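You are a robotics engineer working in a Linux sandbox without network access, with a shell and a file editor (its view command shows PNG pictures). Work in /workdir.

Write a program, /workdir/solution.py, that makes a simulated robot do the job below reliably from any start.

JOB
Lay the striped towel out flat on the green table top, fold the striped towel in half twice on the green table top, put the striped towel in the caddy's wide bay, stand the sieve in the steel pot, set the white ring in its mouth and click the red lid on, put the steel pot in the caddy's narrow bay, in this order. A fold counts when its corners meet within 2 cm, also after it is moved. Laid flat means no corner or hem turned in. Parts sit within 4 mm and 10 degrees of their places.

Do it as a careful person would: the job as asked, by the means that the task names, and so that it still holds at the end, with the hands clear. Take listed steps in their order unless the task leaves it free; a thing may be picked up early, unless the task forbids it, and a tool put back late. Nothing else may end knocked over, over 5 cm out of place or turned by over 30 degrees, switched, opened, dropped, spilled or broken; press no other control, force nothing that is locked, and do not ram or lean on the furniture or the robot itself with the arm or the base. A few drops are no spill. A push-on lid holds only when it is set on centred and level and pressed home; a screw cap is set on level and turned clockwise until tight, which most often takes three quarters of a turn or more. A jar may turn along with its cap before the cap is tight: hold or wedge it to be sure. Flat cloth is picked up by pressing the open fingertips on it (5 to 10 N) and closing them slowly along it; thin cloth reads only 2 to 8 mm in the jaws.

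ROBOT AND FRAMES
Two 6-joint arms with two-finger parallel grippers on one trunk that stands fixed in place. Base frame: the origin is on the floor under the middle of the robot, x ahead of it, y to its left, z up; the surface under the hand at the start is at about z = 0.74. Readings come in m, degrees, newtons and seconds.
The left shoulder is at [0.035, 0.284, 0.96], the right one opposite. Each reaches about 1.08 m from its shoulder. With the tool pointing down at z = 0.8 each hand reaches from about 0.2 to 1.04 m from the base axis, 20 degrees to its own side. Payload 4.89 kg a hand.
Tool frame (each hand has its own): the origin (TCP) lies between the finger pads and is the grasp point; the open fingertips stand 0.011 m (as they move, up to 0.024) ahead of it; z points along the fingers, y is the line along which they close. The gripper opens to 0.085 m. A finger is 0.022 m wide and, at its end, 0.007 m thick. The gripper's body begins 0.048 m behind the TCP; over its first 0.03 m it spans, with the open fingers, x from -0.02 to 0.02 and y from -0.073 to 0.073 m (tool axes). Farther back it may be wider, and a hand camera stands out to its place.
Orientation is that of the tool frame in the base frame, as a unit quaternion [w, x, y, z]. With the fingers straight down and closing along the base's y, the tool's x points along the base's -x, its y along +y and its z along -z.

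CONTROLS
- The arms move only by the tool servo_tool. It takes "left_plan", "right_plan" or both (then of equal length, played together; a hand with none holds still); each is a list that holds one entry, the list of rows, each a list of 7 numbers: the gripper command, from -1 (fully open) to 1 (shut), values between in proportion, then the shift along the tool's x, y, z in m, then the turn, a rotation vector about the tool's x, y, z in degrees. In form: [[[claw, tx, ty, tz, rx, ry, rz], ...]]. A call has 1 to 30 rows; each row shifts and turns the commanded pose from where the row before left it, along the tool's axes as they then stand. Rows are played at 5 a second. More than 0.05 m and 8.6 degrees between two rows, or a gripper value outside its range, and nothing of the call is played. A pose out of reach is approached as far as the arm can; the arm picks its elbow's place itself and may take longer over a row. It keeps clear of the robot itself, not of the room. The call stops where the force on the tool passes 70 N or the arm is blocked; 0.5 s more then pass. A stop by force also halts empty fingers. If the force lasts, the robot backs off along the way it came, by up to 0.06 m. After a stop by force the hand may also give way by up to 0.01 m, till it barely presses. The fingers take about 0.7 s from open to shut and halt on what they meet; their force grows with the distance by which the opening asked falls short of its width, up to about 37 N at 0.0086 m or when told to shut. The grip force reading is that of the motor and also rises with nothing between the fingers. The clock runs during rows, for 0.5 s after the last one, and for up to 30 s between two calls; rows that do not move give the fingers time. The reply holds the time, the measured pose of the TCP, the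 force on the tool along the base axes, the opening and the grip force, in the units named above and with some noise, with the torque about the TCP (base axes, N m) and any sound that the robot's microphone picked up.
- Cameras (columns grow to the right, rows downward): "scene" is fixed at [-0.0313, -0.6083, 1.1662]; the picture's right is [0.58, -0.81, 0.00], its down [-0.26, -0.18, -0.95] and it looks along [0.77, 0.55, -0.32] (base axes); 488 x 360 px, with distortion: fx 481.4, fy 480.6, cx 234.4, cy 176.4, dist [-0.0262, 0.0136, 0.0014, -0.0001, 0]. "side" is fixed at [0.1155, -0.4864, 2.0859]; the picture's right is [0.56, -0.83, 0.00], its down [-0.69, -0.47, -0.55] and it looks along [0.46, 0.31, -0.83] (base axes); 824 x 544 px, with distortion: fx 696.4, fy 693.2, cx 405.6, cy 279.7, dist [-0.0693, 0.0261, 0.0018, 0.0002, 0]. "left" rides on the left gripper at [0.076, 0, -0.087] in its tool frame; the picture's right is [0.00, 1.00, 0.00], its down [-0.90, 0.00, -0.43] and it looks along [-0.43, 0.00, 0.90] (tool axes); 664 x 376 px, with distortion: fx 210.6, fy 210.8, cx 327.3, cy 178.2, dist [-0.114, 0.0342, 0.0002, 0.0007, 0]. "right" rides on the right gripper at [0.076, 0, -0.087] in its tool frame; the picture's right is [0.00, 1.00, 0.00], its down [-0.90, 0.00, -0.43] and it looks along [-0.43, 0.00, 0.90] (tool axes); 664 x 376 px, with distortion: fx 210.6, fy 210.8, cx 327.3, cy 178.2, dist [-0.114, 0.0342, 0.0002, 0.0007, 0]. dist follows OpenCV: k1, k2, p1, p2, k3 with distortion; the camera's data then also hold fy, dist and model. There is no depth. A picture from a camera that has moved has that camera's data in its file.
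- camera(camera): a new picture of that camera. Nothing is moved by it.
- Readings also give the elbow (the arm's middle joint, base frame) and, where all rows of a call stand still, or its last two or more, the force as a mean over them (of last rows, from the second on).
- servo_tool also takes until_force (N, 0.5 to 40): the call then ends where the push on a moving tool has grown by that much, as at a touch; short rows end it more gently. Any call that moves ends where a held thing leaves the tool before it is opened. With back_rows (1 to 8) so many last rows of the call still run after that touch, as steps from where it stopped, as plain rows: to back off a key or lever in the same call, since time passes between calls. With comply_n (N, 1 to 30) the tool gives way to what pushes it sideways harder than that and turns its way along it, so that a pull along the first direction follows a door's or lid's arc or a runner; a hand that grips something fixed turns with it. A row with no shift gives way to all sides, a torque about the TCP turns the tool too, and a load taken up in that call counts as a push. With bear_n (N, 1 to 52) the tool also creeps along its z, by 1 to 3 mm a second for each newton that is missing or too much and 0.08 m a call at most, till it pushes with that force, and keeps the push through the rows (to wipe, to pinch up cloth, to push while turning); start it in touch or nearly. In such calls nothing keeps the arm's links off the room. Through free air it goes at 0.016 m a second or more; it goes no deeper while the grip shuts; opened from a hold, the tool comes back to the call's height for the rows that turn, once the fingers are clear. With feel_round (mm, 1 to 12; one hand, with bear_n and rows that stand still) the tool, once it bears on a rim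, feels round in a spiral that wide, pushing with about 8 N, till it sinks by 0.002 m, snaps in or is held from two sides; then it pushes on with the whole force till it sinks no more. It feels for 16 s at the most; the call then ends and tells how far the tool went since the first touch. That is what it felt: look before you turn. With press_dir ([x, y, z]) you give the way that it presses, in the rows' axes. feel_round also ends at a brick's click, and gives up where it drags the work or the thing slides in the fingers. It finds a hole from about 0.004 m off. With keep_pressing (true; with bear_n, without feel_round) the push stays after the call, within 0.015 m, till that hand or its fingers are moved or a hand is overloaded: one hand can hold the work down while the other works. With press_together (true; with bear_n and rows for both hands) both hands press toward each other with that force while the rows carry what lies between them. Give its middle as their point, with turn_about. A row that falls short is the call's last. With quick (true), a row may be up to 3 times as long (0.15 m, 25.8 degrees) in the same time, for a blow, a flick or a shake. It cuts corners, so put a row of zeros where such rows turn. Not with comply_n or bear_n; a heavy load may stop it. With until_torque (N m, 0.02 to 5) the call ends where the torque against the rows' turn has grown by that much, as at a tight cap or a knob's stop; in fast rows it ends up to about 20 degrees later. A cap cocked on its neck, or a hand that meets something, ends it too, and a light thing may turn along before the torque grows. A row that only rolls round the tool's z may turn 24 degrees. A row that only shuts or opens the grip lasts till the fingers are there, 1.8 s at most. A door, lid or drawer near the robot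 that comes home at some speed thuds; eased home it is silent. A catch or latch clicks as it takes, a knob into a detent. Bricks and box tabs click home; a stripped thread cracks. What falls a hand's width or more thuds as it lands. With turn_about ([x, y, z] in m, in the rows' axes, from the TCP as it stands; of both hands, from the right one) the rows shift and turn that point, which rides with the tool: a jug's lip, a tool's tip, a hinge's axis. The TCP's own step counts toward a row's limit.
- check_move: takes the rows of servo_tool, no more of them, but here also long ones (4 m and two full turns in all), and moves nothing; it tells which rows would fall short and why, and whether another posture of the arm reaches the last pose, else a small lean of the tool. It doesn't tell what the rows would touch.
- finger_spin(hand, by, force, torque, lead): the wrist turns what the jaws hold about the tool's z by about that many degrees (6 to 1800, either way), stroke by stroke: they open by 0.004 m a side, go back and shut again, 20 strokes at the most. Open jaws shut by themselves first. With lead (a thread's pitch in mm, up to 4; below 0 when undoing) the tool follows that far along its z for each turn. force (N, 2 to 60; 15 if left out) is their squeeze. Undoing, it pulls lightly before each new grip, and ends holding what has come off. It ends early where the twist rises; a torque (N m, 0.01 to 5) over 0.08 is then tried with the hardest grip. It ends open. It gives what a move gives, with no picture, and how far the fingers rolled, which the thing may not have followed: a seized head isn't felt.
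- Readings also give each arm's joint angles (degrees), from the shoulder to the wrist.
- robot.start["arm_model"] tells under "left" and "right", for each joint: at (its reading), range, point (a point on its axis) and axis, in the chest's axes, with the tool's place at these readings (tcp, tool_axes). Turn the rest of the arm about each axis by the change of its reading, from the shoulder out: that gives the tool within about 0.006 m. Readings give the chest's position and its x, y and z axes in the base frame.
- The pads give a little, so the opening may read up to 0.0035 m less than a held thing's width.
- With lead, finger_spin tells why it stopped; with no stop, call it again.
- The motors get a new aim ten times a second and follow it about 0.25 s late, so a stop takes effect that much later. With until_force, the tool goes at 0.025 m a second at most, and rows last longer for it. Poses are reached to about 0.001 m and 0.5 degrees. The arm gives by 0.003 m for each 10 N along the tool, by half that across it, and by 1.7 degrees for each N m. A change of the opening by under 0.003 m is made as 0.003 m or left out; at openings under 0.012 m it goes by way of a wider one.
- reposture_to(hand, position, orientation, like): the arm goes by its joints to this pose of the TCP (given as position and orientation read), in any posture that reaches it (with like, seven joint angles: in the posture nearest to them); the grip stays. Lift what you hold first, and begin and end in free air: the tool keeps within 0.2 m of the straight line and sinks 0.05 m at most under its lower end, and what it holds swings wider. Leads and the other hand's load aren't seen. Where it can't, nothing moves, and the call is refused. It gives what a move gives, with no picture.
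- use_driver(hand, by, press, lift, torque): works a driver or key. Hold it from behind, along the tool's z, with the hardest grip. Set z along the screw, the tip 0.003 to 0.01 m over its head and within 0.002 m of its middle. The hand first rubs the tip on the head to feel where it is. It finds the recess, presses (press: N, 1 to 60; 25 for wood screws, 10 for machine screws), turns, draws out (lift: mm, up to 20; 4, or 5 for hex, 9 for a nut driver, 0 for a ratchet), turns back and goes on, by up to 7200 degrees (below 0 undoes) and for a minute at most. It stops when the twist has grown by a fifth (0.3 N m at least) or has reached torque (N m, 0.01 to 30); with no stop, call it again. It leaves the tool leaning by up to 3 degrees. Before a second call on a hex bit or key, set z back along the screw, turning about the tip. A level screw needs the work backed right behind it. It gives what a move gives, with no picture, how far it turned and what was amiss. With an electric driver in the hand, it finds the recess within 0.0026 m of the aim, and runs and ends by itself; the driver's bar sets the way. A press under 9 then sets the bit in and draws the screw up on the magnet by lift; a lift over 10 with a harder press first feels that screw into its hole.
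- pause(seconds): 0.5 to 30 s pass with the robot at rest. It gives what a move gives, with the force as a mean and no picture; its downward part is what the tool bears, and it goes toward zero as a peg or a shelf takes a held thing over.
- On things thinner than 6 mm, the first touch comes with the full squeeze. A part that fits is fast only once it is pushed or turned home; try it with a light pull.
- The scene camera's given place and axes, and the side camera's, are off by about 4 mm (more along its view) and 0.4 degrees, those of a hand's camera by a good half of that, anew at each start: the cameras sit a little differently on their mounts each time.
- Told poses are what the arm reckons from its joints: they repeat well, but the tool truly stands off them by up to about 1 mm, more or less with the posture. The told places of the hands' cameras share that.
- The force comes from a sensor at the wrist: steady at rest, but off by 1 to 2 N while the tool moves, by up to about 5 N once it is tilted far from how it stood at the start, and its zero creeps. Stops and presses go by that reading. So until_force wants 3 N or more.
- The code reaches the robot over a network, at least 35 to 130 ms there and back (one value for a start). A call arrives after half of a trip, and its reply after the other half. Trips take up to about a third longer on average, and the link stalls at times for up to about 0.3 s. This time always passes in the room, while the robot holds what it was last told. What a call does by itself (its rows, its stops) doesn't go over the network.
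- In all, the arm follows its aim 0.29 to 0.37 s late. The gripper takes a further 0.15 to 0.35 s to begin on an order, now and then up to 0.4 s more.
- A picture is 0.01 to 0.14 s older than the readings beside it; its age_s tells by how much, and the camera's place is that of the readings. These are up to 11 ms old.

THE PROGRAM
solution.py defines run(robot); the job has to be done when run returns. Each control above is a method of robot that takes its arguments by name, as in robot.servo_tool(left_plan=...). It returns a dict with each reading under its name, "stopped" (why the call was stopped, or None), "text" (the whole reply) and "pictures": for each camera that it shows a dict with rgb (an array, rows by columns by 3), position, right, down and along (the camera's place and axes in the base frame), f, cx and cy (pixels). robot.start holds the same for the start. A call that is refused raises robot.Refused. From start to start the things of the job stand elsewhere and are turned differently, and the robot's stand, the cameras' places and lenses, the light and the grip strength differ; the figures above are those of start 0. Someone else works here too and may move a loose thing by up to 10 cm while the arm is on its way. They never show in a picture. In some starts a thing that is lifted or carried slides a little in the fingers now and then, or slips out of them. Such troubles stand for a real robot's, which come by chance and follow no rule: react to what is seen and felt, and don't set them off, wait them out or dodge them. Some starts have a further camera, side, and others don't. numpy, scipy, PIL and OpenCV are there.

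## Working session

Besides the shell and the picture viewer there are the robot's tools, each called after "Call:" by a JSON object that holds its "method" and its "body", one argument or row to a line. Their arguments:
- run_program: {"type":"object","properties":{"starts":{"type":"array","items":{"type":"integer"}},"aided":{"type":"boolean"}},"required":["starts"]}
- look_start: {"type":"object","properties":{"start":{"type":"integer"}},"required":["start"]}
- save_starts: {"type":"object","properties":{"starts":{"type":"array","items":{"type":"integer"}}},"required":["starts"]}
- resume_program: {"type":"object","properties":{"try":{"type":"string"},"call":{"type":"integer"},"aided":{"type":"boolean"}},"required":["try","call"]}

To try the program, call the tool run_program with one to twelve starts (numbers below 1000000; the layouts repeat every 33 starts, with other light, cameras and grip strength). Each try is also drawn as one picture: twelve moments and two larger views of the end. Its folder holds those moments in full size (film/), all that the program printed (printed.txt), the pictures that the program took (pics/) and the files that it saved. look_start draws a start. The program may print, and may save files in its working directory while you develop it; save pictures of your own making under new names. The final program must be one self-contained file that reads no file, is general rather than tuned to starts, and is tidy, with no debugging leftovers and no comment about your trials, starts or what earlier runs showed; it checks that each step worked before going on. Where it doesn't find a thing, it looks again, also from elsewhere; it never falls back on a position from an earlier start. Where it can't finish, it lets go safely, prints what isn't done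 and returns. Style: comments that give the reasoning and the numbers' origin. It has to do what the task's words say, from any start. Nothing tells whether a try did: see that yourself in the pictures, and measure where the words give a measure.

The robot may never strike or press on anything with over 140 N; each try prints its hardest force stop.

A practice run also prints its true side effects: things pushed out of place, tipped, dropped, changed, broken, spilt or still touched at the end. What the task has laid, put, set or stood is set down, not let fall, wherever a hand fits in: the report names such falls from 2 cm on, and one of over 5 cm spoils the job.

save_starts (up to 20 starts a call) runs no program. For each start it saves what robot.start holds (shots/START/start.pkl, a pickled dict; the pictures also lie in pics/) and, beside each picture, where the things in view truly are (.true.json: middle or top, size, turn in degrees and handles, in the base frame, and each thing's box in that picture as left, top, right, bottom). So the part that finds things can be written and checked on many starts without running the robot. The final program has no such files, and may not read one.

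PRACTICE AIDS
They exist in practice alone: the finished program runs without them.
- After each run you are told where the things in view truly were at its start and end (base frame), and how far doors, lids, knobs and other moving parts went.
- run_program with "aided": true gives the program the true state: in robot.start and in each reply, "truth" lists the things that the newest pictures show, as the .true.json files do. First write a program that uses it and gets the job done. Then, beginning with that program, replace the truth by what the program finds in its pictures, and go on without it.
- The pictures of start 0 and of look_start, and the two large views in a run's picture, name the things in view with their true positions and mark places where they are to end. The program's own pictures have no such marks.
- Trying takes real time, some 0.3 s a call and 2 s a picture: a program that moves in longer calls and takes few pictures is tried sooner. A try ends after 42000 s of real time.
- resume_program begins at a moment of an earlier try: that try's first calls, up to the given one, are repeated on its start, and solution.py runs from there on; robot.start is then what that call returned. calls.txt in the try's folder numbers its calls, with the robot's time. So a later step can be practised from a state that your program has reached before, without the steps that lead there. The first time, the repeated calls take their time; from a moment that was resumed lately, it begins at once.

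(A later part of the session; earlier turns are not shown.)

View /tmp/a.png

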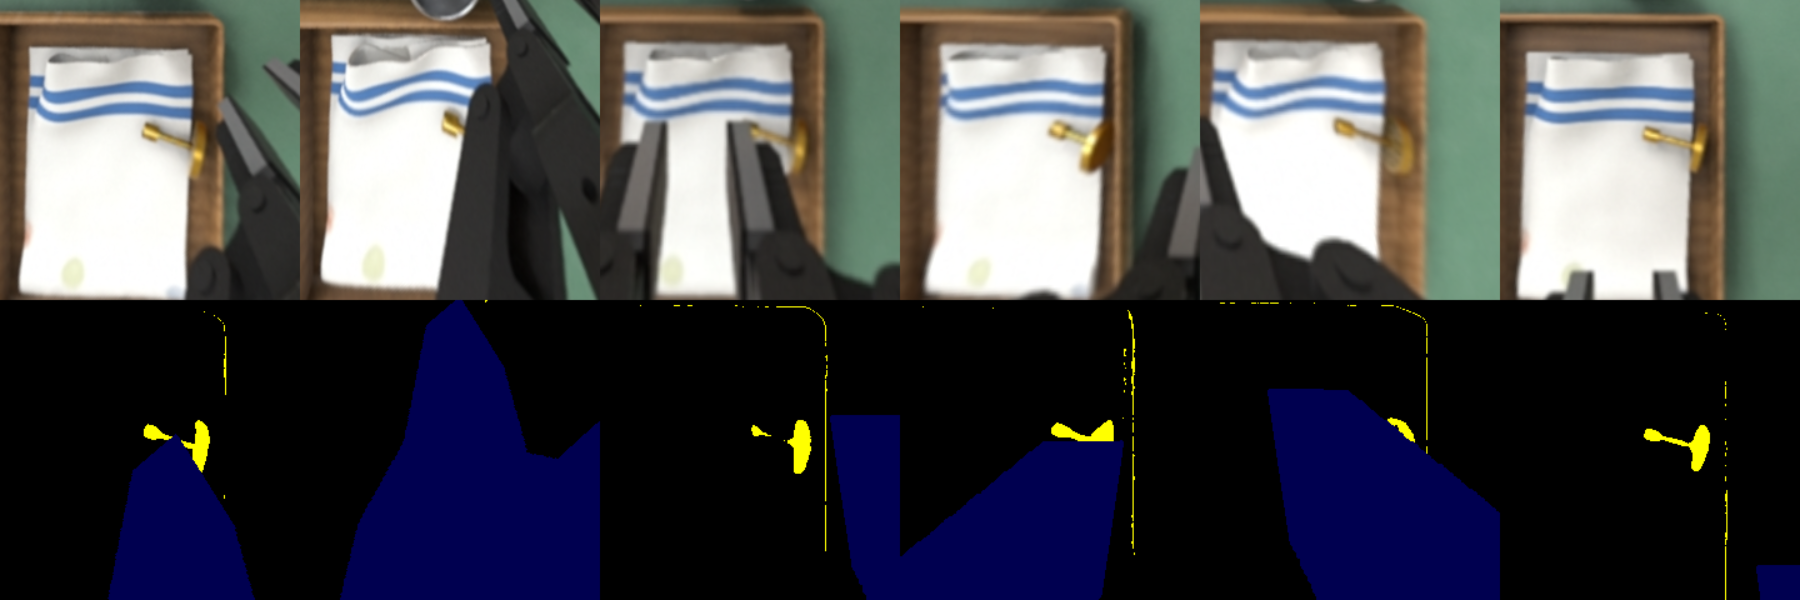

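```bash
cd /workdir && grep -i "held thing" runs/*/log.txt | sed -E 's#runs/([0-9]+_start[0-9]+)/log.txt:(\[[0-9]+\] t=[0-9.]+).*\| l (\[[^]]*\]).* w=([0-9.]+) \| r (\[[^]]*\]).* w=([0-9.]+) !! (.{0,110}).*#\1 \2 l\3 \4 r\5 \6 \7#' | awk '{print}' | cut -c1-200 | tail -60; echo; grep -l "bias" runs/*/log.txt | wc -l; grep -l "bias" runs/*/log.txt | xargs grep -c "^gap " | awk -F: '{print $2}' | sort -n | uniq -c
```

```text
005_start1 [28] t=60.9 l[0.8894, 0.4066, 0.9124] 0.0 r[0.7674, 0.1282, 0.9119] 0.0016 stopped in row 5 (left hand): the held thing left the tool; the commanded pose is now the measured one stopped
005_start1 [29] t=64.5 l[0.7602, 0.3749, 0.8481] 0.0 r[0.7599, 0.0641, 0.8476] 0.0 stopped in row 15 (right hand): the held thing left the tool; the commanded pose is now the measured one stopp
005_start10 [23] t=48.9 l[0.9029, 0.3475, 0.8574] 0.0023 r[0.7528, 0.089, 0.8569] 0.0 stopped in row 3 (right hand): the held thing left the tool; the commanded pose is now the measured one stoppe
005_start16 [28] t=65.8 l[0.6583, 0.3406, 0.7674] 0.0023 r[0.6592, -0.0015, 0.7662] 0.0 stopped in row 14 (right hand): the held thing left the tool; the commanded pose is now the measured one stopp
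005_start22 [34] t=78.5 l[0.8798, 0.3013, 0.9287] 0.0007 r[0.9249, -0.0198, 0.9281] 0.0 stopped in row 6 (left hand): the held thing left the tool; the commanded pose is now the measured one stopped
runs/005_start26/log.txt:[24] t=54.0 +4.6 30 rows  | l [0.7587, 0.1054, 1.2361] e=[1.6, -456.6, 253.5] F=[0.2, -0.4, -0.5] w=0.0 !! stopped in row 19 (left hand): the held thing left the tool; the com
005_start5 [38] t=89.4 l[0.6594, 0.328, 0.7669] 0.0028 r[0.6591, 0.0105, 0.7676] 0.0 stopped in row 14 (right hand): the held thing left the tool; the commanded pose is now the measured one stopp
runs/019_start3/log.txt:[52] t=118.4 +1.4 29 rows  | l [0.7728, 0.4003, 0.9285] e=[13.9, -93.7, -34.1] F=[0.0, -0.2, -0.4] w=0.0 !! stopped in row 4 (left hand): the held thing left the tool; the comm
runs/020_start1/log.txt:[33] t=75.3 +3.5 30 rows  | l [0.7737, 0.1356, 1.1813] e=[30.7, -320.4, 278.7] F=[-0.2, 0.3, 0.2] w=0.0008 !! stopped in row 14 (left hand): the held thing left the tool; the c
runs/020_start12/log.txt:[58] t=138.6 +3.9 30 rows  | l [0.7377, 0.0502, 1.2264] e=[-7.3, -405.8, 323.8] F=[0.0, -0.3, 0.0] w=0.0 !! stopped in row 17 (left hand): the held thing left the tool; the co
020_start22 [79] t=187.2 l[0.9075, 0.3783, 0.8422] 0.0 r[0.9124, -0.0176, 0.8419] 0.0021 stopped in row 3 (left hand): the held thing left the tool; the commanded pose is now the measured one stopped
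runs/020_start4/log.txt:[51] t=120.5 +1.8 10 rows {'bear_n': 7} | r [0.8411, 0.0142, 0.7632] e=[20.1, 0.1, 0.0] F=[-0.2, -0.1, 0.1] w=0.0356 !! stopped in row 3 (right hand): the held thing left the t
020_start6 [15] t=30.9 l[0.7002, 0.433, 1.0601] 0.0023 r[0.7001, 0.0312, 1.0615] 0.0 stopped in row 3 (right hand): the held thing left the tool; the commanded pose is now the measured one stoppe
021_start1 [23] t=49.0 l[0.8605, 0.3803, 0.7642] 0.032 r[0.8554, 0.0029, 0.7657] 0.0304 stopped in row 3 (left hand): the held thing left the tool; the commanded pose is now the measured one stopped
runs/021_start26/log.txt:[64] t=107.2 +3.2 30 rows  | l [0.6445, 0.0741, 1.0304] e=[-103.0, -437.9, 127.8] F=[-0.2, -0.8, -0.5] w=0.0003 !! stopped in row 13 (left hand): the held thing left the tool;
runs/021_start4/log.txt:[115] t=210.8 +4.7 30 rows  | l [0.6746, -0.017, 1.1006] e=[-72.9, -421.0, 198.0] F=[-0.6, 0.1, -0.5] w=0.0 !! stopped in row 20 (left hand): the held thing left the tool; the 
024_start1 [33] t=70.0 l[0.887, 0.4153, 0.7644] 0.0316 r[0.7032, 0.0982, 0.7654] 0.0308 stopped in row 3 (left hand): the held thing left the tool; the commanded pose is now the measured one stopped
024_start22 [52] t=113.9 l[0.832, 0.3275, 0.9612] 0.0032 r[0.8608, -0.0528, 0.9593] 0.0 stopped in row 7 (right hand): the held thing left the tool; the commanded pose is now the measured one stoppe
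024_start4 [15] t=29.2 l[0.7402, 0.4027, 0.9014] 0.0017 r[0.6951, 0.1026, 0.8584] 0.0 stopped in row 4 (right hand): the held thing left the tool; the commanded pose is now the measured one stoppe
runs/024_start6/log.txt:[110] t=177.1 +1.5 30 rows  | r [0.5894, 0.1466, 0.7732] e=[-402.7, 300.6, -267.5] F=[0.6, 1.1, 0.5] w=0.0 !! stopped in row 5 (right hand): the held thing left the tool; the c
024_start9 [50] t=121.4 l[0.7012, 0.3671, 1.061] 0.0 r[0.7026, -0.0762, 1.0625] 0.0048 stopped in row 1 (left hand): the held thing left the tool; the commanded pose is now the measured one stopped
025_start215 [405] t=785.6 l[0.6891, 0.24, 0.7646] 0.0323 r[0.8924, -0.0731, 0.7659] 0.0323 stopped in row 3 (right hand): the held thing left the tool; the commanded pose is now the measured one stop
025_start218 [136] t=279.2 l[0.8172, 0.3109, 0.9017] 0.0036 r[0.823, -0.0537, 0.9021] 0.0 stopped in row 5 (right hand): the held thing left the tool; the commanded pose is now the measured one stoppe
025_start218 [154] t=329.4 l[0.7068, 0.3605, 1.0617] 0.0 r[0.7063, -0.0909, 1.0622] 0.0029 stopped in row 1 (left hand): the held thing left the tool; the commanded pose is now the measured one stoppe
runs/026_start232/log.txt:[92] t=161.8 +4.3 22 rows  | l [0.7272, 0.173, 0.9093] e=[-62.5, -7.4, 85.8] F=[-1.2, -0.6, 1.4] w=0.0 !! stopped in row 18 (left hand): the held thing left the tool; the com
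runs/026_start250/log.txt:[46] t=103.7 +3.4 30 rows  | l [0.7963, 0.0396, 1.1951] e=[-0.7, -368.4, 292.5] F=[0.6, -0.7, -1.7] w=0.0 !! stopped in row 14 (left hand): the held thing left the tool; the 
027_start268 [35] t=73.4 l[0.8714, 0.2866, 0.8731] 0.0 r[0.861, -0.063, 0.8731] 0.0019 stopped in row 4 (left hand): the held thing left the tool; the commanded pose is now the measured one stopped
027_start277 [281] t=548.2 l[0.7229, 0.2606, 0.8596] 0.0024 r[0.9337, -0.0406, 0.8539] 0.0 stopped in row 4 (right hand): the held thing left the tool; the commanded pose is now the measured one stopp
runs/033_start314/log.txt:[211] t=402.5 +1.2 8 rows {'quick': False} | r [0.6929, -0.2266, 0.8817] e=[-29.0, -144.9, -7.3] F=[0.1, -0.4, 0.9] w=0.0 !! stopped in row 4 (right hand): the held thing lef
runs/033_start321/log.txt:[41] t=98.5 +3.5 30 rows  | l [0.7688, 0.0583, 1.1949] e=[25.8, -345.7, 292.3] F=[0.3, 0.9, 0.4] w=0.0 !! stopped in row 14 (left hand): the held thing left the tool; the com
033_start321 [84] t=191.2 l[0.8316, 0.3239, 0.8152] 0.0015 r[0.8301, -0.0468, 0.814] 0.0009 stopped in row 18 (right hand): the held thing left the tool; the commanded pose is now the measured one sto
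runs/033_start325/log.txt:[8] t=12.8 +3.1 30 rows  | l [0.7442, 0.0785, 1.0688] e=[-2.8, -329.5, 166.2] F=[0.2, 0.2, 0.4] w=0.0 !! stopped in row 12 (left hand): the held thing left the tool; the comm
runs/033_start327/log.txt:[60] t=143.5 +2.5 30 rows  | l [0.8357, -0.0482, 1.0268] e=[90.7, -452.2, 124.2] F=[1.1, -1.0, -0.6] w=0.0 !! stopped in row 10 (left hand): the held thing left the tool; the
037_start331 [404] t=805.0 l[0.7093, 0.2947, 0.8726] 0.0 r[0.9003, -0.0069, 0.8704] 0.0015 stopped in row 4 (left hand): the held thing left the tool; the commanded pose is now the measured one stoppe
runs/041_start333/log.txt:[6] t=151.6 +1.0 3 rows  | l [0.8835, 0.3709, 0.8] e=[-0.3, -0.7, -16.2] F=[-0.6, -0.4, 0.0] w=0.0699 !! stopped in row 3 (left hand): the held thing left the tool; the comma
runs/041_start333/log.txt:[22] t=177.0 +1.1 3 rows  | l [0.8721, 0.3987, 0.7985] e=[-0.3, -0.0, -17.7] F=[-0.3, -0.3, -0.5] w=0.0699 !! stopped in row 3 (left hand): the held thing left the tool; the 
runs/042_start333/log.txt:[7] t=163.0 +1.3 3 rows  | l [0.8393, 0.3704, 0.7944] e=[-0.5, -0.0, -18.5] F=[-0.3, -0.3, -1.0] w=0.0796 !! stopped in row 3 (left hand): the held thing left the tool; the c
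runs/042_start333/log.txt:[14] t=175.1 +1.2 3 rows  | l [0.8687, 0.4018, 0.7952] e=[-1.4, -0.3, -17.7] F=[-0.5, -0.9, -0.3] w=0.0804 !! stopped in row 3 (left hand): the held thing left the tool; the 
runs/042_start333/log.txt:[23] t=188.8 +1.3 3 rows  | l [0.8965, 0.4241, 0.7994] e=[-1.2, 0.6, -13.5] F=[0.0, -0.7, -0.8] w=0.0796 !! stopped in row 3 (left hand): the held thing left the tool; the co
runs/044_start3/log.txt:[21] t=30.4 +1.8 15 rows  | r [0.7275, -0.2047, 0.8497] e=[-0.4, 0.3, -0.3] F=[1.0, -0.5, 0.5] w=0.0 !! stopped in row 5 (right hand): the held thing left the tool; the command
runs/044_start3/log.txt:[39] t=56.2 +1.9 15 rows  | r [0.7451, -0.2096, 0.8502] e=[0.1, 0.2, 0.2] F=[1.4, -0.3, 0.6] w=0.0 !! stopped in row 7 (right hand): the held thing left the tool; the commanded
runs/044_start6/log.txt:[21] t=29.7 +1.4 15 rows  | r [0.6817, -0.1555, 0.8503] e=[-0.5, -0.1, 0.3] F=[-0.1, -0.8, 0.4] w=0.0 !! stopped in row 5 (right hand): the held thing left the tool; the comman
runs/045_start1/log.txt:[11] t=14.6 +1.4 30 rows  | r [0.67, -0.1262, 0.8901] e=[-46.4, -143.7, -18.8] F=[0.3, 0.0, 0.0] w=0.0 !! stopped in row 5 (right hand): the held thing left the tool; the comma
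runs/049_start215/log.txt:[7] t=10.2 +1.8 10 rows {'bear_n': 7} | l [1.012, 0.2281, 0.7643] e=[20.8, 7.2, -0.3] F=[-0.1, -0.1, -0.3] w=0.0356 !! stopped in row 3 (left hand): the held thing left the t
052_start362 [65] t=123.9 l[0.6971, 0.3109, 0.8591] 0.0 r[0.7012, -0.0204, 0.8582] 0.002 stopped in row 18 (left hand): the held thing left the tool; the commanded pose is now the measured one stoppe

111
     12 0
      7 1
     12 3
     29 4
     39 5
      7 6
      3 7
      1 8
      1 14
```

```bash
cd /workdir && cat dev/p2.py dev/p6.py; cat src/z_debug.py; cat dev/ps.sh; cat src/y_main.py; sed -n '/^bias/,$p' runs/052_start354/log.txt | cut -c1-210 | sed -E 's/\| l [^|]*\|/|/' | head -90
```

```text
def run(robot):
    _DBG['notowel']=True
    arms=Arms(robot); job=PotJob(arms)
    try: arms.move({"left":[PARKED["left"]]},quick=True); job.assemble(); job.stow(); log('DONE')
    except Trouble as e: log('TROUBLE',e)
def run(robot):
    VAR.update(variant()); _DBG['notowel']=True
    arms = Arms(robot); pot = PotJob(arms)
    arms.move({"left":[PARKED["left"]]},quick=True)
    pot.find_caddy()
    try:
        for rep in range(3):
            if not pot.pick(SIEVE): continue
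            now=arms.aim['right'][0]; d=VAR['dir']; xy=pot.caddy.centre+[-0.17,0.21]
            p,ax=hem_pose('right',xy,0.06,68,heading(d),-1 if d>0 else 1)
            pot.go(To(at(now,0.89)),To(at(xy,0.89),hand_axes(d+(-90 if d>0 else 90))),To(p,ax),To(rows=2),To(opening=0.04),To(rows=6),To(p+0.1*UP))
            pot.load=None
            pot.look_down(xy,TABLE_Z+0.3,0,OPEN)
            t=_DBG['truth'].get(_PN['sieve'])
            log('DROP',t and (t['centre'],t['tilt']))
            if not t or t['tilt']>20: break
        pot.assemble(); pot.stow(); log('DONE')
    except Trouble as e: log('TROUBLE',e)
def draw_towel(t, corners=(), label='', marks=(), box=(0.58,1.14,-0.14,0.58), k=1.0):
    v=t.view; im=v.rgb[:,:,::-1].copy(); im[~v.seen]//=3
    im=cv2.resize(im,None,fx=k,fy=k,interpolation=cv2.INTER_CUBIC)
    P=lambda xy:(int(round(((xy[1]-v.origin[1])/v.cell+.5)*k-.5)),int(round(((xy[0]-v.origin[0])/v.cell+.5)*k-.5)))
    if t.found:
        cv2.polylines(im,[np.array([P(p) for p in t.rim])],True,(255,0,255),1)
        for c in corners:
            cv2.line(im,P(c.xy),P(c.xy+0.03*c.short),(0,0,255),1); cv2.line(im,P(c.xy),P(c.xy+0.05*c.long),(0,255,255),1)
            cv2.putText(im,f'{c.score:.2f}',P(c.xy-0.02*c.inward-[0,0.02]),0,0.35,(0,0,0),1)
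    for m in marks: cv2.circle(im,P(m),3,(0,0,255),1)
    a=P((box[0],box[2])); b=P((box[1],box[3])); im=im[max(a[1],0):b[1],max(a[0],0):b[0]].copy()
    cv2.putText(im,label,(3,12),0,0.4,(0,0,0),3); cv2.putText(im,label,(3,12),0,0.4,(0,255,255),1)
    return im


import time as _time, os as _os, json as _json
np.set_printoptions(precision=4, suppress=True, linewidth=200)
_DBG = {'n': 0, 't': 0.0, 'k': 0, 'quiet': False}
RESUME = False
VAR = {}
def log(*a):
    if _DBG['quiet']: return
    with open('log.txt', 'a') as f:
        print(*[np.round(x, 4).tolist() if isinstance(x, (np.ndarray, np.floating, float)) else x for x in a], file=f)
def dbg_call(arms, what, hands):
    r = arms.reply; _DBG['n'] += 1
    extra = [l for l in r['text'].split('\n') if not l.startswith(('left_', 'right_', 'chest', 'time_s')) and 'joints allow' not in l]
    log(f"[{_DBG['n']}] t={r['time_s']} +{r['time_s']-_DBG['t']:.1f} {what}", *[f"| {h[0]} {r[h+'_position']} e={np.round(1000*(arms.pose(h)[0]-arms.aim[h][0]),1).tolist()} F={np.round(arms.force(h),1).tolist()} w={r[h+'_gripper_width']}" for h in hands], *(['!!', r['stopped']] if r['stopped'] else []), *extra)
    _DBG['t'] = r['time_s']
    if r['time_s'] > VAR.get('limit', 1e9): VAR['limit'] = 1e9; raise Trouble('dev time limit')
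def dbg_picture(camera, r):
    _DBG['n'] += 1; log(f"[{_DBG['n']}] cam {camera}")
    _DBG['truth'] = {x['name']: x for x in r.get('truth', [])}
    for x in r.get('truth', []):
        if 'towel' in x['name'] and not _DBG.get('notowel'):
            c = np.array(x['own_corners']); d = lambda i, j: round(1000*dist(c[i], c[j]))
            log('   TRUE', c, 'open', x['lies_open'], 'top', x['top_z'], 'd01,23,03,12,02,13', [d(0,1), d(2,3), d(0,3), d(1,2), d(0,2), d(1,3)])
def dbg_truth(arms):
    if 'truth' in arms.robot.start: arms.picture('left')
def dbg_towel(t, name=''):
    _DBG['k'] += 1
    tr = _DBG.get('truth', {}).get('striped towel')
    cv2.imwrite(f"v{_DBG['n']:03d}.png", draw_towel(t, t.corners() if t.found else (), f"{_DBG['n']} {t.area/0.108:.2f}" if t.found else '', marks=tr['own_corners'] if tr else (), k=1.5))
_PN = {'sieve': 'brass sieve', 'ring': 'splash ring', 'lid': 'washer lid', 'pot': 'steel pot'}
def dbg_part(part, xy):
    t = _DBG.get('truth', {}).get(_PN[part.name])
    if t: log('   PART', part.name, 'err mm', np.round(1000*(xy - t['centre'][:2]), 1))
def dbg_parts(arms):
    if 'truth' not in arms.robot.start: return
    arms.picture('right')
    for k, n in _PN.items():
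        t = _DBG['truth'].get(n)
        if t: log('   TRUE', k, t['centre'], t['tilt'], t['foot_top_z'])
def dbg_pics(arms, cams):
    for c in cams:
        try: arms.picture(c)
        except Exception as e: log('nocam', c)
def dbg_corner(view, cloth, guess, corner, bare):
    tr = _DBG.get('truth', {}).get('striped towel')
    im = view.rgb[:, :, ::-1].copy(); k = 2
    im = cv2.resize(im, None, fx=k, fy=k, interpolation=cv2.INTER_CUBIC)
    P = lambda xy: (int(round(((xy[1]-view.origin[1])/view.cell+.5)*k-.5)), int(round(((xy[0]-view.origin[0])/view.cell+.5)*k-.5)))
    cv2.polylines(im, [np.array([P(p) for p in view.place(outline(cloth))])], True, (255, 0, 255), 1)
    cv2.circle(im, P(corner), 5, (0, 255, 255), 1)
    err = ''
    if tr:
        for c in tr['own_corners']: cv2.circle(im, P(c), 3, (0, 0, 255), 1)
        err = np.round(1000*min((corner - c[:2] for c in tr['own_corners']), key=np.linalg.norm))
    log('   corner', corner, 'vs guess', np.round(1000*(corner-guess)), 'vs true', err, 'bare', bare)
    cv2.imwrite(f"c{_DBG['n']:03d}.png", im)
def variant():
    import fcntl
    try:
        with open('/tmp/ctr','r+') as f:
            fcntl.flock(f,fcntl.LOCK_EX); v=int(f.read()); f.seek(0); f.write(str(v+1))
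        out=_json.load(open('/tmp/var.json')); out=out[v%len(out)]
    except Exception: out={}
    log(out); return out
for d in runs/$1_start*; do echo "== ${d#runs/}: $(grep -E '^(gap|proud|knob|floor|DONE|TROUBLE)|heard|held thing' $d/log.txt | sed 's/.*heard/heard/; s/.*the held thing.*/LOST/' | tr '\n' ';')"; done
# ----------------------------------------------------------------------------------------------
# The job
# ----------------------------------------------------------------------------------------------

def run(robot):
    VAR.update(variant())  #DBG
    arms = Arms(robot)
    pot = PotJob(arms)
    towel = TowelJob(arms, pot.find_caddy)
    steps = [("folding the towel and putting it in the wide bay", towel.do, towel.put_down),
             ("putting the pot together", pot.assemble, pot.let_go),
             ("putting the pot in the narrow bay", pot.stow, pot.let_go)]
    for done, (_, step, let_go) in enumerate(steps):
        try:
            step()
        except (Trouble, robot.Refused) as trouble:
            print(f"Stopped, as {trouble}. Not done:", "; ".join(name for name, *_ in steps[done:]))
            log('TROUBLE', trouble)  #DBG
            arms.aim_at_readings()
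            let_go()
            break
    else:
        print("The job is done.")
        log('DONE')  #DBG
    towel.park(*HANDS)
bias [-0.0018, -0.0005]
[152] t=263.3 +1.6 3 rows {'quick': True} | r [0.6485, -0.063, 0.8378] e=[-1.1, -0.0, -1.2] F=[0.7, -0.2, 0.1] w=0.0851
[153] cam right
   TRUE [[0.807, -0.141, 0.751], [0.807, -0.144, 0.749], [0.801, -0.145, 0.749], [0.805, -0.146, 0.746]] open 0.26 top 0.763 d01,23,03,12,02,13 [4, 5, 7, 6, 7, 4]
centre sieve [0.6483, -0.136] 0.0193 1.0 0.0
   PART sieve err mm [-1.2, 1.2]
[154] t=265.7 +2.4 5 rows  | r [0.6469, -0.1384, 0.8189] e=[-0.9, -0.6, -1.1] F=[0.0, 0.2, -0.1] w=0.0284
[155] t=266.7 +1.0 1 rows  | r [0.6474, -0.1374, 0.8201] e=[-1.1, -0.1, -0.8] F=[0.3, 0.1, 0.0] w=0.0284
[156] t=268.0 +1.3 1 rows {'until_force': 4} | r [0.6477, -0.1373, 0.8061] e=[-0.8, 0.0, -0.7] F=[0.0, -0.2, 0.1] w=0.0284
[157] t=270.0 +2.0 3 rows  | r [0.6477, -0.1374, 0.806] e=[-0.8, -0.1, -0.8] F=[0.0, -0.2, 0.2] w=0.0117
[158] t=271.9 +1.9 6 rows {'quick': False} | r [0.7125, -0.1038, 0.8875] e=[-0.5, 0.1, -1.5] F=[-0.4, -0.5, -0.4] w=0.0117
[159] cam right
   TRUE [[0.807, -0.141, 0.751], [0.807, -0.144, 0.749], [0.801, -0.145, 0.749], [0.805, -0.146, 0.746]] open 0.26 top 0.763 d01,23,03,12,02,13 [4, 5, 7, 6, 7, 4]
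centre pot [0.7135, -0.1782] 0.0239 1.0 0.0001
   PART pot err mm [-1.1, 0.9]
[160] t=274.0 +2.1 5 rows  | r [0.7124, -0.1799, 0.8654] e=[-0.5, -0.2, -1.6] F=[0.3, 0.3, -0.1] w=0.0117
[161] t=276.7 +2.7 2 rows {'until_force': 4} | r [0.7124, -0.1796, 0.8161] e=[-0.5, 0.1, -1.5] F=[0.1, 0.0, -0.4] w=0.0117
gap sieve 0.0061
[162] t=278.1 +1.4 1 rows  | r [0.7124, -0.1796, 0.8161] e=[-0.5, 0.1, -1.5] F=[-0.1, -0.1, 0.0] w=0.0165
[163] t=279.5 +1.4 3 rows  | r [0.7121, -0.1794, 0.8483] e=[-0.8, 0.3, -1.7] F=[0.4, 0.2, -0.5] w=0.0165
[164] t=281.1 +1.6 4 rows {'quick': True} | r [0.7121, -0.1039, 0.8873] e=[-0.8, 0.2, -1.7] F=[0.1, -0.2, 0.0] w=0.0165
[165] cam right
   TRUE [[0.807, -0.141, 0.751], [0.807, -0.144, 0.749], [0.801, -0.145, 0.749], [0.805, -0.146, 0.746]] open 0.26 top 0.763 d01,23,03,12,02,13 [4, 5, 7, 6, 7, 4]
centre pot [0.7125, -0.1782] 0.0241 1.0 0.0001
   PART pot err mm [-1.0, 1.0]
knob 0.872
[166] cam right
   TRUE [[0.807, -0.141, 0.751], [0.807, -0.144, 0.749], [0.801, -0.145, 0.749], [0.805, -0.146, 0.746]] open 0.26 top 0.763 d01,23,03,12,02,13 [4, 5, 7, 6, 7, 4]
   TRUE sieve [0.713, -0.182, 0.768] 0 [0.744, 0.793]
   TRUE ring [0.658, -0.285, 0.747] 0 [0.74, 0.754]
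   TRUE lid [0.689, -0.373, 0.75] 0 [0.74, 0.761]
   TRUE pot [0.713, -0.181, 0.768] 0 [0.74, 0.796]
[167] t=282.8 +1.7 3 rows {'quick': True} | r [0.6577, -0.2084, 0.8463] e=[-0.9, 0.1, -0.7] F=[0.3, 0.5, -0.1] w=0.0165
[168] cam right
   TRUE [[0.807, -0.141, 0.751], [0.807, -0.144, 0.749], [0.801, -0.145, 0.749], [0.805, -0.146, 0.746]] open 0.26 top 0.763 d01,23,03,12,02,13 [4, 5, 7, 6, 7, 4]
centre ring [0.6576, -0.2821] 0.024 1.0 0.0001
   PART ring err mm [-0.9, 1.1]
[169] t=285.1 +2.3 5 rows  | r [0.656, -0.2836, 0.7807] e=[-1.1, 0.3, -1.5] F=[0.2, -0.1, 0.5] w=0.0636
[170] t=286.1 +1.0 1 rows  | r [0.657, -0.2842, 0.7819] e=[-1.0, -0.0, -1.5] F=[0.2, 0.1, -0.1] w=0.0636
[171] t=287.4 +1.3 1 rows {'until_force': 4} | r [0.657, -0.2841, 0.7692] e=[-1.0, 0.1, -0.9] F=[0.2, -0.1, 0.2] w=0.0636
[172] t=290.2 +2.8 3 rows  | r [0.6569, -0.2841, 0.7693] e=[-1.1, 0.1, -0.8] F=[0.4, 0.0, 0.3] w=0.0473
[173] t=293.0 +2.8 10 rows {'quick': False} | r [0.7118, -0.1038, 0.8878] e=[-0.2, 0.2, -1.2] F=[-0.4, -0.4, -0.3] w=0.0473
[174] cam right
   TRUE [[0.807, -0.141, 0.751], [0.807, -0.144, 0.749], [0.801, -0.145, 0.749], [0.805, -0.146, 0.746]] open 0.26 top 0.763 d01,23,03,12,02,13 [4, 5, 7, 6, 7, 4]
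centre pot [0.7126, -0.1783] 0.024 0.9778 0.0001
   PART pot err mm [-0.9, 0.9]
[175] t=295.1 +2.1 5 rows  | r [0.7112, -0.1802, 0.828] e=[-0.9, 0.1, -1.7] F=[0.3, -0.1, -0.1] w=0.0473
[176] t=296.1 +1.0 1 rows  | r [0.7121, -0.1808, 0.8292] e=[-0.7, -0.4, -1.8] F=[0.2, 0.3, -0.1] w=0.0473
[177] t=297.3 +1.2 1 rows {'until_force': 4} | r [0.7123, -0.1807, 0.8252] e=[-0.5, -0.3, 10.1] F=[0.4, 0.4, 1.4] w=0.0473 !! stopped in row 1 (right hand): the force on the tool changed by as much as was asked
gap ring 0.0059
[178] t=301.6 +4.3 5 rows {'bear_n': 8, 'feel_round': 3} | r [0.7133, -0.1799, 0.8192] e=[1.0, 0.8, -6.0] F=[-0.7, -0.3, 7.0] w=0.0473 !! stopped in row 5 (right hand): it sank and bears again, or is held from 
gap felt ring -0.0001
[179] t=302.9 +1.3 1 rows  | r [0.7133, -0.1799, 0.8192] e=[0.0, 0.0, 2.4] F=[0.2, 0.2, 0.3] w=0.0605
[180] t=304.3 +1.4 3 rows  | r [0.7134, -0.18, 0.8525] e=[0.1, -0.1, 2.5] F=[0.3, -0.2, -0.4] w=0.0605
[181] t=305.9 +1.6 4 rows {'quick': True} | r [0.7124, -0.1043, 0.8996] e=[0.5, -0.2, 2.6] F=[0.2, -0.2, -0.3] w=0.0605
[182] cam right
   TRUE [[0.807, -0.141, 0.751], [0.807, -0.144, 0.749], [0.801, -0.145, 0.749], [0.805, -0.146, 0.746]] open 0.26 top 0.763 d01,23,03,12,02,13 [4, 5, 7, 6, 7, 4]
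[183] t=307.3 +1.4 2 rows {'quick': True} | r [0.7123, -0.1017, 0.8997] e=[0.5, 0.1, 2.7] F=[0.0, -0.2, -0.3] w=0.0605
[184] cam right
   TRUE [[0.807, -0.141, 0.751], [0.807, -0.144, 0.749], [0.801, -0.145, 0.749], [0.805, -0.146, 0.746]] open 0.26 top 0.763 d01,23,03,12,02,13 [4, 5, 7, 6, 7, 4]
centre ring [0.7131, -0.1777] 0.0238 0.9889 0.0001
   PART ring err mm [-1.5, 0.5]
[185] t=309.7 +2.4 7 rows  | r [0.713, -0.1794, 0.842] e=[0.5, 0.1, 2.8] F=[0.0, 0.1, -0.1] w=0.0323
[186] t=311.3 +1.6 1 rows {'until_force': 4} | r [0.7132, -0.1792, 0.8272] e=[0.7, 0.3, 6.9] F=[0.0, 0.1, 1.2] w=0.0323 !! stopped in row 1 (right hand): the force on the tool changed by as much as was asked; t
[187] t=313.3 +2.0 6 rows {'bear_n': 8} | r [0.7135, -0.1792, 0.8271] e=[0.3, 0.0, -0.1] F=[-1.1, -0.3, 7.3] w=0.0323
[188] t=314.3 +1.0 1 rows  | r [0.7134, -0.1792, 0.8272] e=[-0.1, -0.0, 0.1] F=[-0.2, -0.1, 3.1] w=0.0323
proud ring 0.0
[189] t=315.2 +0.9 1 rows  | r [0.7121, -0.1802, 0.866] e=[-0.4, -0.7, -1.2] F=[0.3, 0.1, -0.7] w=0.0323
[190] cam right
   TRUE [[0.807, -0.141, 0.751], [0.807, -0.144, 0.749], [0.801, -0.145, 0.749], [0.805, -0.146, 0.746]] open 0.26 top 0.763 d01,23,03,12,02,13 [4, 5, 7, 6, 7, 4]
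   TRUE sieve [0.713, -0.182, 0.768] 0 [0.744, 0.793]
   TRUE ring [0.714, -0.18, 0.797] 0 [0.79, 0.804]
   TRUE lid [0.689, -0.373, 0.75] 0 [0.74, 0.761]
   TRUE pot [0.714, -0.181, 0.768] 0 [0.74, 0.796]
[191] t=316.8 +1.6 3 rows {'quick': True} | r [0.688, -0.2936, 0.8527] e=[-0.6, -1.1, -1.3] F=[0.6, 1.0, -0.1] w=0.0323
[192] cam right
   TRUE [[0.807, -0.141, 0.751], [0.807, -0.144, 0.749], [0.801, -0.145, 0.749], [0.805, -0.146, 0.746]] open 0.26 top 0.763 d01,23,03,12,02,13 [4, 5, 7, 6, 7, 4]
centre lid [0.6884, -0.3699] 0.0267 1.0 0.0
   PART lid err mm [-1.1, 1.3]
[193] t=319.3 +2.5 6 rows  | r [0.6877, -0.372, 0.7865] e=[-0.2, -0.3, -1.6] F=[0.3, 0.1, 0.2] w=0.0704
[194] t=320.9 +1.6 1 rows {'until_force': 4} | r [0.6873, -0.3719, 0.7664] e=[-0.6, -0.2, -1.3] F=[0.2, -0.1, 0.1] w=0.0704
[195] t=323.8 +2.9 3 rows  | r [0.6872, -0.3719, 0.7664] e=[-0.7, -0.2, -1.3] F=[0.2, 0.2, 0.4] w=0.0537
[196] t=326.7 +2.9 11 rows {'quick': False} | r [0.7384, -0.1082, 0.8948] e=[-0.1, -0.1, -2.2] F=[0.1, -0.5, -0.5] w=0.0537
[197] cam right
   TRUE [[0.807, -0.141, 0.751], [0.807, -0.144, 0.749], [0.801, -0.145, 0.749], [0.805, -0.146, 0.746]] open 0.26 top 0.763 d01,23,03,12,02,13 [4, 5, 7, 6, 7, 4]
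centre ring [0.7138, -0.1779] 0.0238 0.9667 0.0001
   PART ring err mm [-1.4, 0.5]
[198] t=328.7 +2.0 5 rows  | r [0.7121, -0.1806, 0.8333] e=[-0.4, -0.7, -1.8] F=[0.3, 0.7, 0.0] w=0.0537
[199] t=329.7 +1.0 1 rows  | r [0.7124, -0.1794, 0.8341] e=[-0.4, -0.1, -2.4] F=[0.1, -0.1, -0.1] w=0.0537
[200] t=330.9 +1.2 1 rows {'until_force': 4} | r [0.7129, -0.1797, 0.83] e=[0.1, -0.4, 20.2] F=[-0.4, 0.0, 1.4] w=0.0537 !! stopped in row 1 (right hand): the force on the tool changed by as much as was asked; 
```

```bash
cd /workdir && for r in 013 025 027 033 037 044 045 049 052; do bash dev/ps.sh $r 2>/dev/null; done | grep -E "gap|LOST" | sed 's/heard[^;]*;/H;/g; s/gap felt/f/g; s/gap //g; s/knob [0-9.]*;//; s/proud/p/g; s/0\.0/./g' | cut -c1-170; grep -n -B12 -A14 "held thing" runs/033_start314/log.txt | grep -v "TRUE \[" | cut -c1-170
```

```text
== 013_start104: sieve .059;ring -.003;p ring -.009;lid .086;f lid .002;H;floor -.002;DONE;
== 013_start105: sieve .059;ring .06;f ring -.001;p ring -.003;lid .168;f lid .085;f lid .009;H;floor -.002;DONE;
== 013_start107: sieve .061;ring .06;f ring -.002;p ring -.001;lid .162;f lid .007;H;p lid -.008;floor -.001;DONE;
== 013_start108: sieve .064;ring .001;p ring -.003;lid .008;H;floor -.002;DONE;
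== 013_start111: sieve .059;ring .05;f ring -.01;p ring -.004;lid .168;f lid .088;f lid .006;H;floor .;DONE;
== 013_start112: sieve .066;ring -.001;p ring .001;lid .089;f lid .007;H;floor .;DONE;
== 013_start113: sieve .059;ring .059;f ring .006;p ring -.002;lid .085;f lid .005;H;floor .003;DONE;
== 013_start114: sieve .064;ring .055;f ring -.01;p ring .006;lid .17;f lid .168;f lid .084;f lid .013;H;floor .003;DONE;
== 013_start119: sieve .058;ring .055;f ring -.016;p ring -.008;lid .168;f lid .003;H;p lid -.015;floor -.003;DONE;
== 013_start2: sieve .053;ring .03;p ring .003;lid -.019;H;floor .002;DONE;
== 025_start198: sieve .06;ring .057;f ring .002;p ring .001;lid .007;H;floor .;DONE;
== 025_start203: sieve .061;ring .033;p ring .057;ring .009;p ring .004;lid .009;H;floor .;DONE;
== 025_start205: sieve .052;ring .056;f ring -.011;p ring .008;lid .091;f lid .014;H;floor .002;DONE;
== 025_start208: sieve .061;ring -.003;p ring -.004;lid .087;f lid .008;H;floor -.002;DONE;
== 025_start211: sieve .067;ring .06;f ring -.002;p ring -.002;lid .087;f lid .006;H;floor .;DONE;
== 025_start212: sieve .066;ring .059;f ring .003;p ring -.001;lid .161;f lid .006;H;floor -.002;DONE;
== 025_start215: LOST;TROUBLE dev time limit;
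== 025_start218: LOST;LOST;TROUBLE dev time limit;
== 025_start219: sieve .067;ring .052;f ring -.016;p ring .006;lid .009;H;p lid -.003;floor .002;DONE;
== 027_start16: sieve .057;ring .054;f ring -.01;p ring .;lid .084;f lid .006;H;p lid -.006;floor -.004;DONE;
== 027_start22: sieve .059;ring .047;f ring -.007;p ring -.006;lid .01;H;floor -.003;DONE;
== 027_start264: sieve .055;ring .059;f ring -.011;p ring .003;lid .165;f lid .005;H;floor .;DONE;
== 027_start267: sieve .053;ring -.002;p ring .001;lid .009;H;floor -.002;DONE;
== 027_start268: LOST;sieve .061;ring .056;f ring -.008;p ring .004;lid .088;f lid .01;H;floor .001;DONE;
== 027_start271: sieve .057;ring -.003;p ring -.001;lid .17;f lid .086;f lid .007;H;floor .001;DONE;
== 027_start273: sieve .059;ring .056;f ring -.003;p ring -.004;lid .165;f lid .011;H;floor .;DONE;
== 027_start275: sieve .06;ring -.003;p ring .001;lid .087;f lid .003;H;floor -.001;DONE;
== 027_start277: LOST;TROUBLE dev time limit;
== 027_start282: sieve .062;ring .057;f ring -.002;p ring -.002;lid .165;f lid .009;H;p lid -.009;floor -.003;DONE;
== 027_start283: sieve .061;ring .054;f ring -.008;p ring -.003;lid .008;H;floor .;DONE;
== 027_start285: sieve .059;ring .054;f ring -.01;p ring .;lid .092;f lid .009;H;floor .003;DONE;
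== 033_start313: sieve .068;ring .058;f ring -.003;p ring .001;lid .089;f lid .006;H;floor .;DONE;
== 033_start314: LOST;sieve .06;ring .058;f ring -.002;p ring .005;lid .09;f lid .008;H;floor -.002;DONE;
== 033_start320: sieve .064;ring .055;f ring .003;p ring -.001;lid .087;f lid .005;H;floor -.001;DONE;
== 033_start321: LOST;LOST;sieve .06;ring .055;f ring -.006;p ring -.005;lid .158;f lid .011;H;floor -.002;DONE;
== 033_start322: sieve .06;ring .058;f ring -.001;p ring .005;lid .169;f lid .086;f lid .01;H;p lid -.002;floor .;DONE;
== 033_start323: sieve .058;ring .002;p ring .011;lid .089;f lid .006;H;floor .004;DONE;
== 033_start324: sieve .061;ring .052;f ring -.005;p ring -.003;lid .006;H;floor -.001;DONE;
== 033_start325: LOST;sieve .068;ring -.002;p ring .004;lid .01;H;floor .002;DONE;
== 033_start326: sieve .061;ring .059;f ring -.001;p ring -.001;lid .166;f lid .005;H;floor -.003;DONE;
== 033_start327: LOST;TROUBLE the towel doesn't lie flat;
== 033_start328: sieve .059;ring .;p ring -.006;lid .17;f lid .011;H;p lid -.013;floor -.001;DONE;
== 033_start329: sieve .059;ring -.025;p ring -.003;lid .169;f lid .009;H;floor -.001;DONE;
== 037_start330: sieve .057;ring -.;p ring -.003;lid .167;f lid .012;H;floor -.002;DONE;
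== 037_start331: LOST;TROUBLE dev time limit;
== 037_start332: sieve .061;ring -.001;p ring .003;lid .091;f lid .012;H;floor -.001;DONE;
== 037_start333: sieve .067;ring -.003;p ring .001;lid .007;H;floor .;DONE;
== 037_start334: sieve .065;ring .059;f ring .002;p ring -.001;lid .091;H; the commanded pose is now the measured one;f lid -.001;floor .003;DONE;
== 037_start335: sieve .06;ring .058;f ring -.001;p ring .001;lid .162;f lid .005;H;p lid -.005;floor -.002;DONE;
== 037_start336: sieve .066;ring .057;f ring -.002;p ring -.004;lid .085;f lid .008;H;TROUBLE dev time limit;
== 037_start337: sieve .059;ring .058;f ring -.003;p ring .001;lid .161;f lid .008;H;floor -.003;DONE;
== 037_start338: sieve .059;ring -.002;p ring .001;lid .008;H;floor -.001;DONE;
== 037_start339: sieve .051;ring .056;f ring -.001;p ring -.007;lid .091;f lid .015;H;floor .;DONE;
== 037_start341: sieve .057;ring -.002;p ring .001;lid .164;f lid .006;H;floor .;DONE;
== 044_start12: sieve .064;ring -.001;p ring -.001;lid .084;f lid .005;H;floor -.001;DONE;
== 044_start2: sieve .058;ring .024;p ring .065;ring .047;f ring -.014;p ring .002;lid .173;f lid .011;H;floor .;DONE;
== 044_start3: LOST;LOST;sieve .061;ring .059;f ring .;p ring .001;lid .17;f lid .08;f lid .006;H;floor .;DONE;
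== 044_start6: LOST;TROUBLE the sieve wasn't found standing on the table;
== 044_start8: sieve .057;ring .052;f ring -.006;p ring .;lid .17;f lid .007;H;floor .001;DONE;
== 045_start1: LOST;sieve .062;ring .057;f ring -.014;p ring .003;lid .008;H;floor .001;DONE;
== 045_start2: sieve .06;ring -.002;p ring .001;lid .048;f lid -.034;H;floor -.001;DONE;
== 045_start22: sieve .054;ring .057;f ring -.001;p ring -.004;lid .008;H;floor -.001;DONE;
== 045_start31: sieve .057;ring -.001;p ring .003;lid .091;f lid .012;H;p lid -.005;floor -.003;DONE;
== 045_start6: sieve .061;ring -.002;p ring -.002;lid .008;H;floor -.001;DONE;
== 045_start7: sieve .058;ring .055;f ring -.005;p ring -.001;lid .008;H;floor -.002;DONE;
== 049_start200: sieve .062;ring .001;p ring -.003;lid .082;f lid .003;H;floor .001;DONE;
== 049_start215: LOST;sieve .057;ring .05;f ring -.017;p ring .001;lid .088;f lid .005;H;floor .;DONE;
== 049_start217: sieve .062;ring .056;f ring -.018;p ring -.007;lid .087;f lid .007;H;floor .;DONE;
== 049_start277: sieve .057;ring -.003;p ring -.001;lid .005;H;floor -.001;DONE;
== 049_start282: sieve .065;ring .056;f ring -.006;p ring .;lid .167;f lid .006;H;p lid -.009;floor .002;DONE;
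== 049_start283: sieve .062;ring .057;f ring .;p ring -.002;lid .006;H;floor .;DONE;
== 049_start322: sieve .059;ring .058;f ring -.002;p ring .006;lid .163;f lid .162;f lid .16;f lid .16;lid .17;f lid .173;f lid .169;f lid .167;lid .168;f lid .08;f lid .
== 049_start328: sieve .061;ring .05;f ring -.024;p ring -.007;lid .008;H;p lid -.012;floor -.002;DONE;
== 049_start331: sieve .062;ring .057;f ring -.009;p ring .002;lid .009;H;floor .004;DONE;
== 049_start333: sieve .058;ring .05;f ring -.014;p ring .001;lid .121;f lid .098;f lid .097;f lid .097;lid .008;H;floor .;DONE;
== 049_start336: sieve .05;ring .;p ring -.002;lid .009;H;floor -.002;DONE;
== 049_start340: sieve .064;ring .001;p ring .;lid .169;f lid .14;f lid .015;H;floor -.002;DONE;
== 052_start354: sieve .061;ring .059;f ring -.001;p ring .;lid .166;f lid .088;f lid .007;H;floor .002;DONE;
== 052_start355: sieve .055;ring .059;f ring .;p ring -.002;lid .078;f lid -.003;H;floor -.001;DONE;
== 052_start356: sieve .052;ring .058;f ring .039;p ring .003;lid .169;f lid .007;H;floor .002;DONE;
== 052_start357: sieve .06;ring .057;f ring -.002;p ring .004;lid .09;f lid .005;H;floor .001;DONE;
== 052_start358: sieve .064;ring .058;f ring -.007;p ring .004;lid .089;f lid .008;H;p lid -.002;floor .001;DONE;
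== 052_start359: sieve .064;ring .059;f ring -.003;p ring -.001;lid .17;f lid .09;f lid .01;H;floor .;DONE;
== 052_start360: sieve .059;ring .055;f ring -.019;p ring .001;lid .161;H; the commanded pose is now the measured one;f lid -.004;floor .001;DONE;
== 052_start361: sieve .06;ring .054;f ring -.008;p ring .;lid .007;H;floor .;DONE;
== 052_start362: LOST;sieve .061;ring .051;f ring -.005;p ring .003;lid .169;f lid .008;H;floor .003;DONE;
== 052_start363: sieve .065;ring .;p ring -.002;lid .09;f lid .006;H;floor .002;DONE;
== 052_start364: sieve .064;ring .056;f ring -.008;p ring .001;lid .089;f lid .006;H;floor .;DONE;
== 052_start365: sieve .057;ring .054;f ring -.016;p ring .002;lid .087;f lid .007;H;floor .;DONE;
361-centre pot [0.7208, -0.1578] 0.024 0.9889 0.0001
362-   PART pot err mm [-2.2, 0.2]
363-bias [0.0002, 0.0011]
364-[205] t=395.1 +1.5 3 rows {'quick': True} | r [0.679, -0.2135, 0.8374] e=[-1.2, -0.9, -1.6] F=[0.0, -0.1, -0.2] w=0.0851
365-[206] cam right
367-centre sieve [0.6794, -0.2906] 0.0196 1.0 0.0001
368-   PART sieve err mm [-0.5, 0.5]
369-[207] t=397.4 +2.3 5 rows  | r [0.679, -0.291, 0.8183] e=[-1.5, -0.5, -1.7] F=[0.2, -0.3, 0.5] w=0.0276
370-[208] t=398.2 +0.8 1 rows  | r [0.6799, -0.29, 0.8194] e=[-1.8, 0.0, -2.0] F=[0.2, -0.2, 0.4] w=0.0276
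371-[209] t=399.4 +1.2 1 rows {'until_force': 4} | r [0.6801, -0.2899, 0.8065] e=[-1.6, 0.1, -1.5] F=[-0.1, 0.5, 0.5] w=0.0276
372-[210] t=401.3 +1.9 3 rows  | r [0.6801, -0.2899, 0.8065] e=[-1.6, 0.1, -1.5] F=[-0.2, 0.4, 0.6] w=0.0119
373:[211] t=402.5 +1.2 8 rows {'quick': False} | r [0.6929, -0.2266, 0.8817] e=[-29.0, -144.9, -7.3] F=[0.1, -0.4, 0.9] w=0.0 !! stopped in row 4 (right hand): the held t
374-[212] cam right
376-[213] t=406.0 +3.5 13 rows {'quick': False} | r [0.7556, -0.219, 0.9726] e=[-0.4, 1.0, -0.4] F=[0.6, -0.1, -0.1] w=0.0
377-[214] cam right
379-[215] t=409.9 +3.9 13 rows {'quick': False} | r [0.7215, -0.0803, 0.8886] e=[0.0, 1.2, -0.4] F=[0.3, -0.6, 0.2] w=0.0
380-[216] cam right
382-centre pot [0.7205, -0.1576] 0.024 1.0 0.0001
383-   PART pot err mm [-1.3, 0.6]
384-[217] t=411.3 +1.4 1 rows  | r [0.7215, -0.0804, 0.8886] e=[0.0, 1.1, -0.4] F=[0.2, -0.5, 0.2] w=0.0168
385-[218] t=412.6 +1.3 3 rows  | r [0.7211, -0.0804, 0.9185] e=[-0.4, 1.1, -0.1] F=[0.1, -0.3, 0.0] w=0.0168
386-[219] t=413.8 +1.2 3 rows {'quick': True} | r [0.6791, -0.2126, 0.8384] e=[-0.4, 0.9, -0.6] F=[-0.1, 0.1, 0.0] w=0.0168
387-[220] cam right
```

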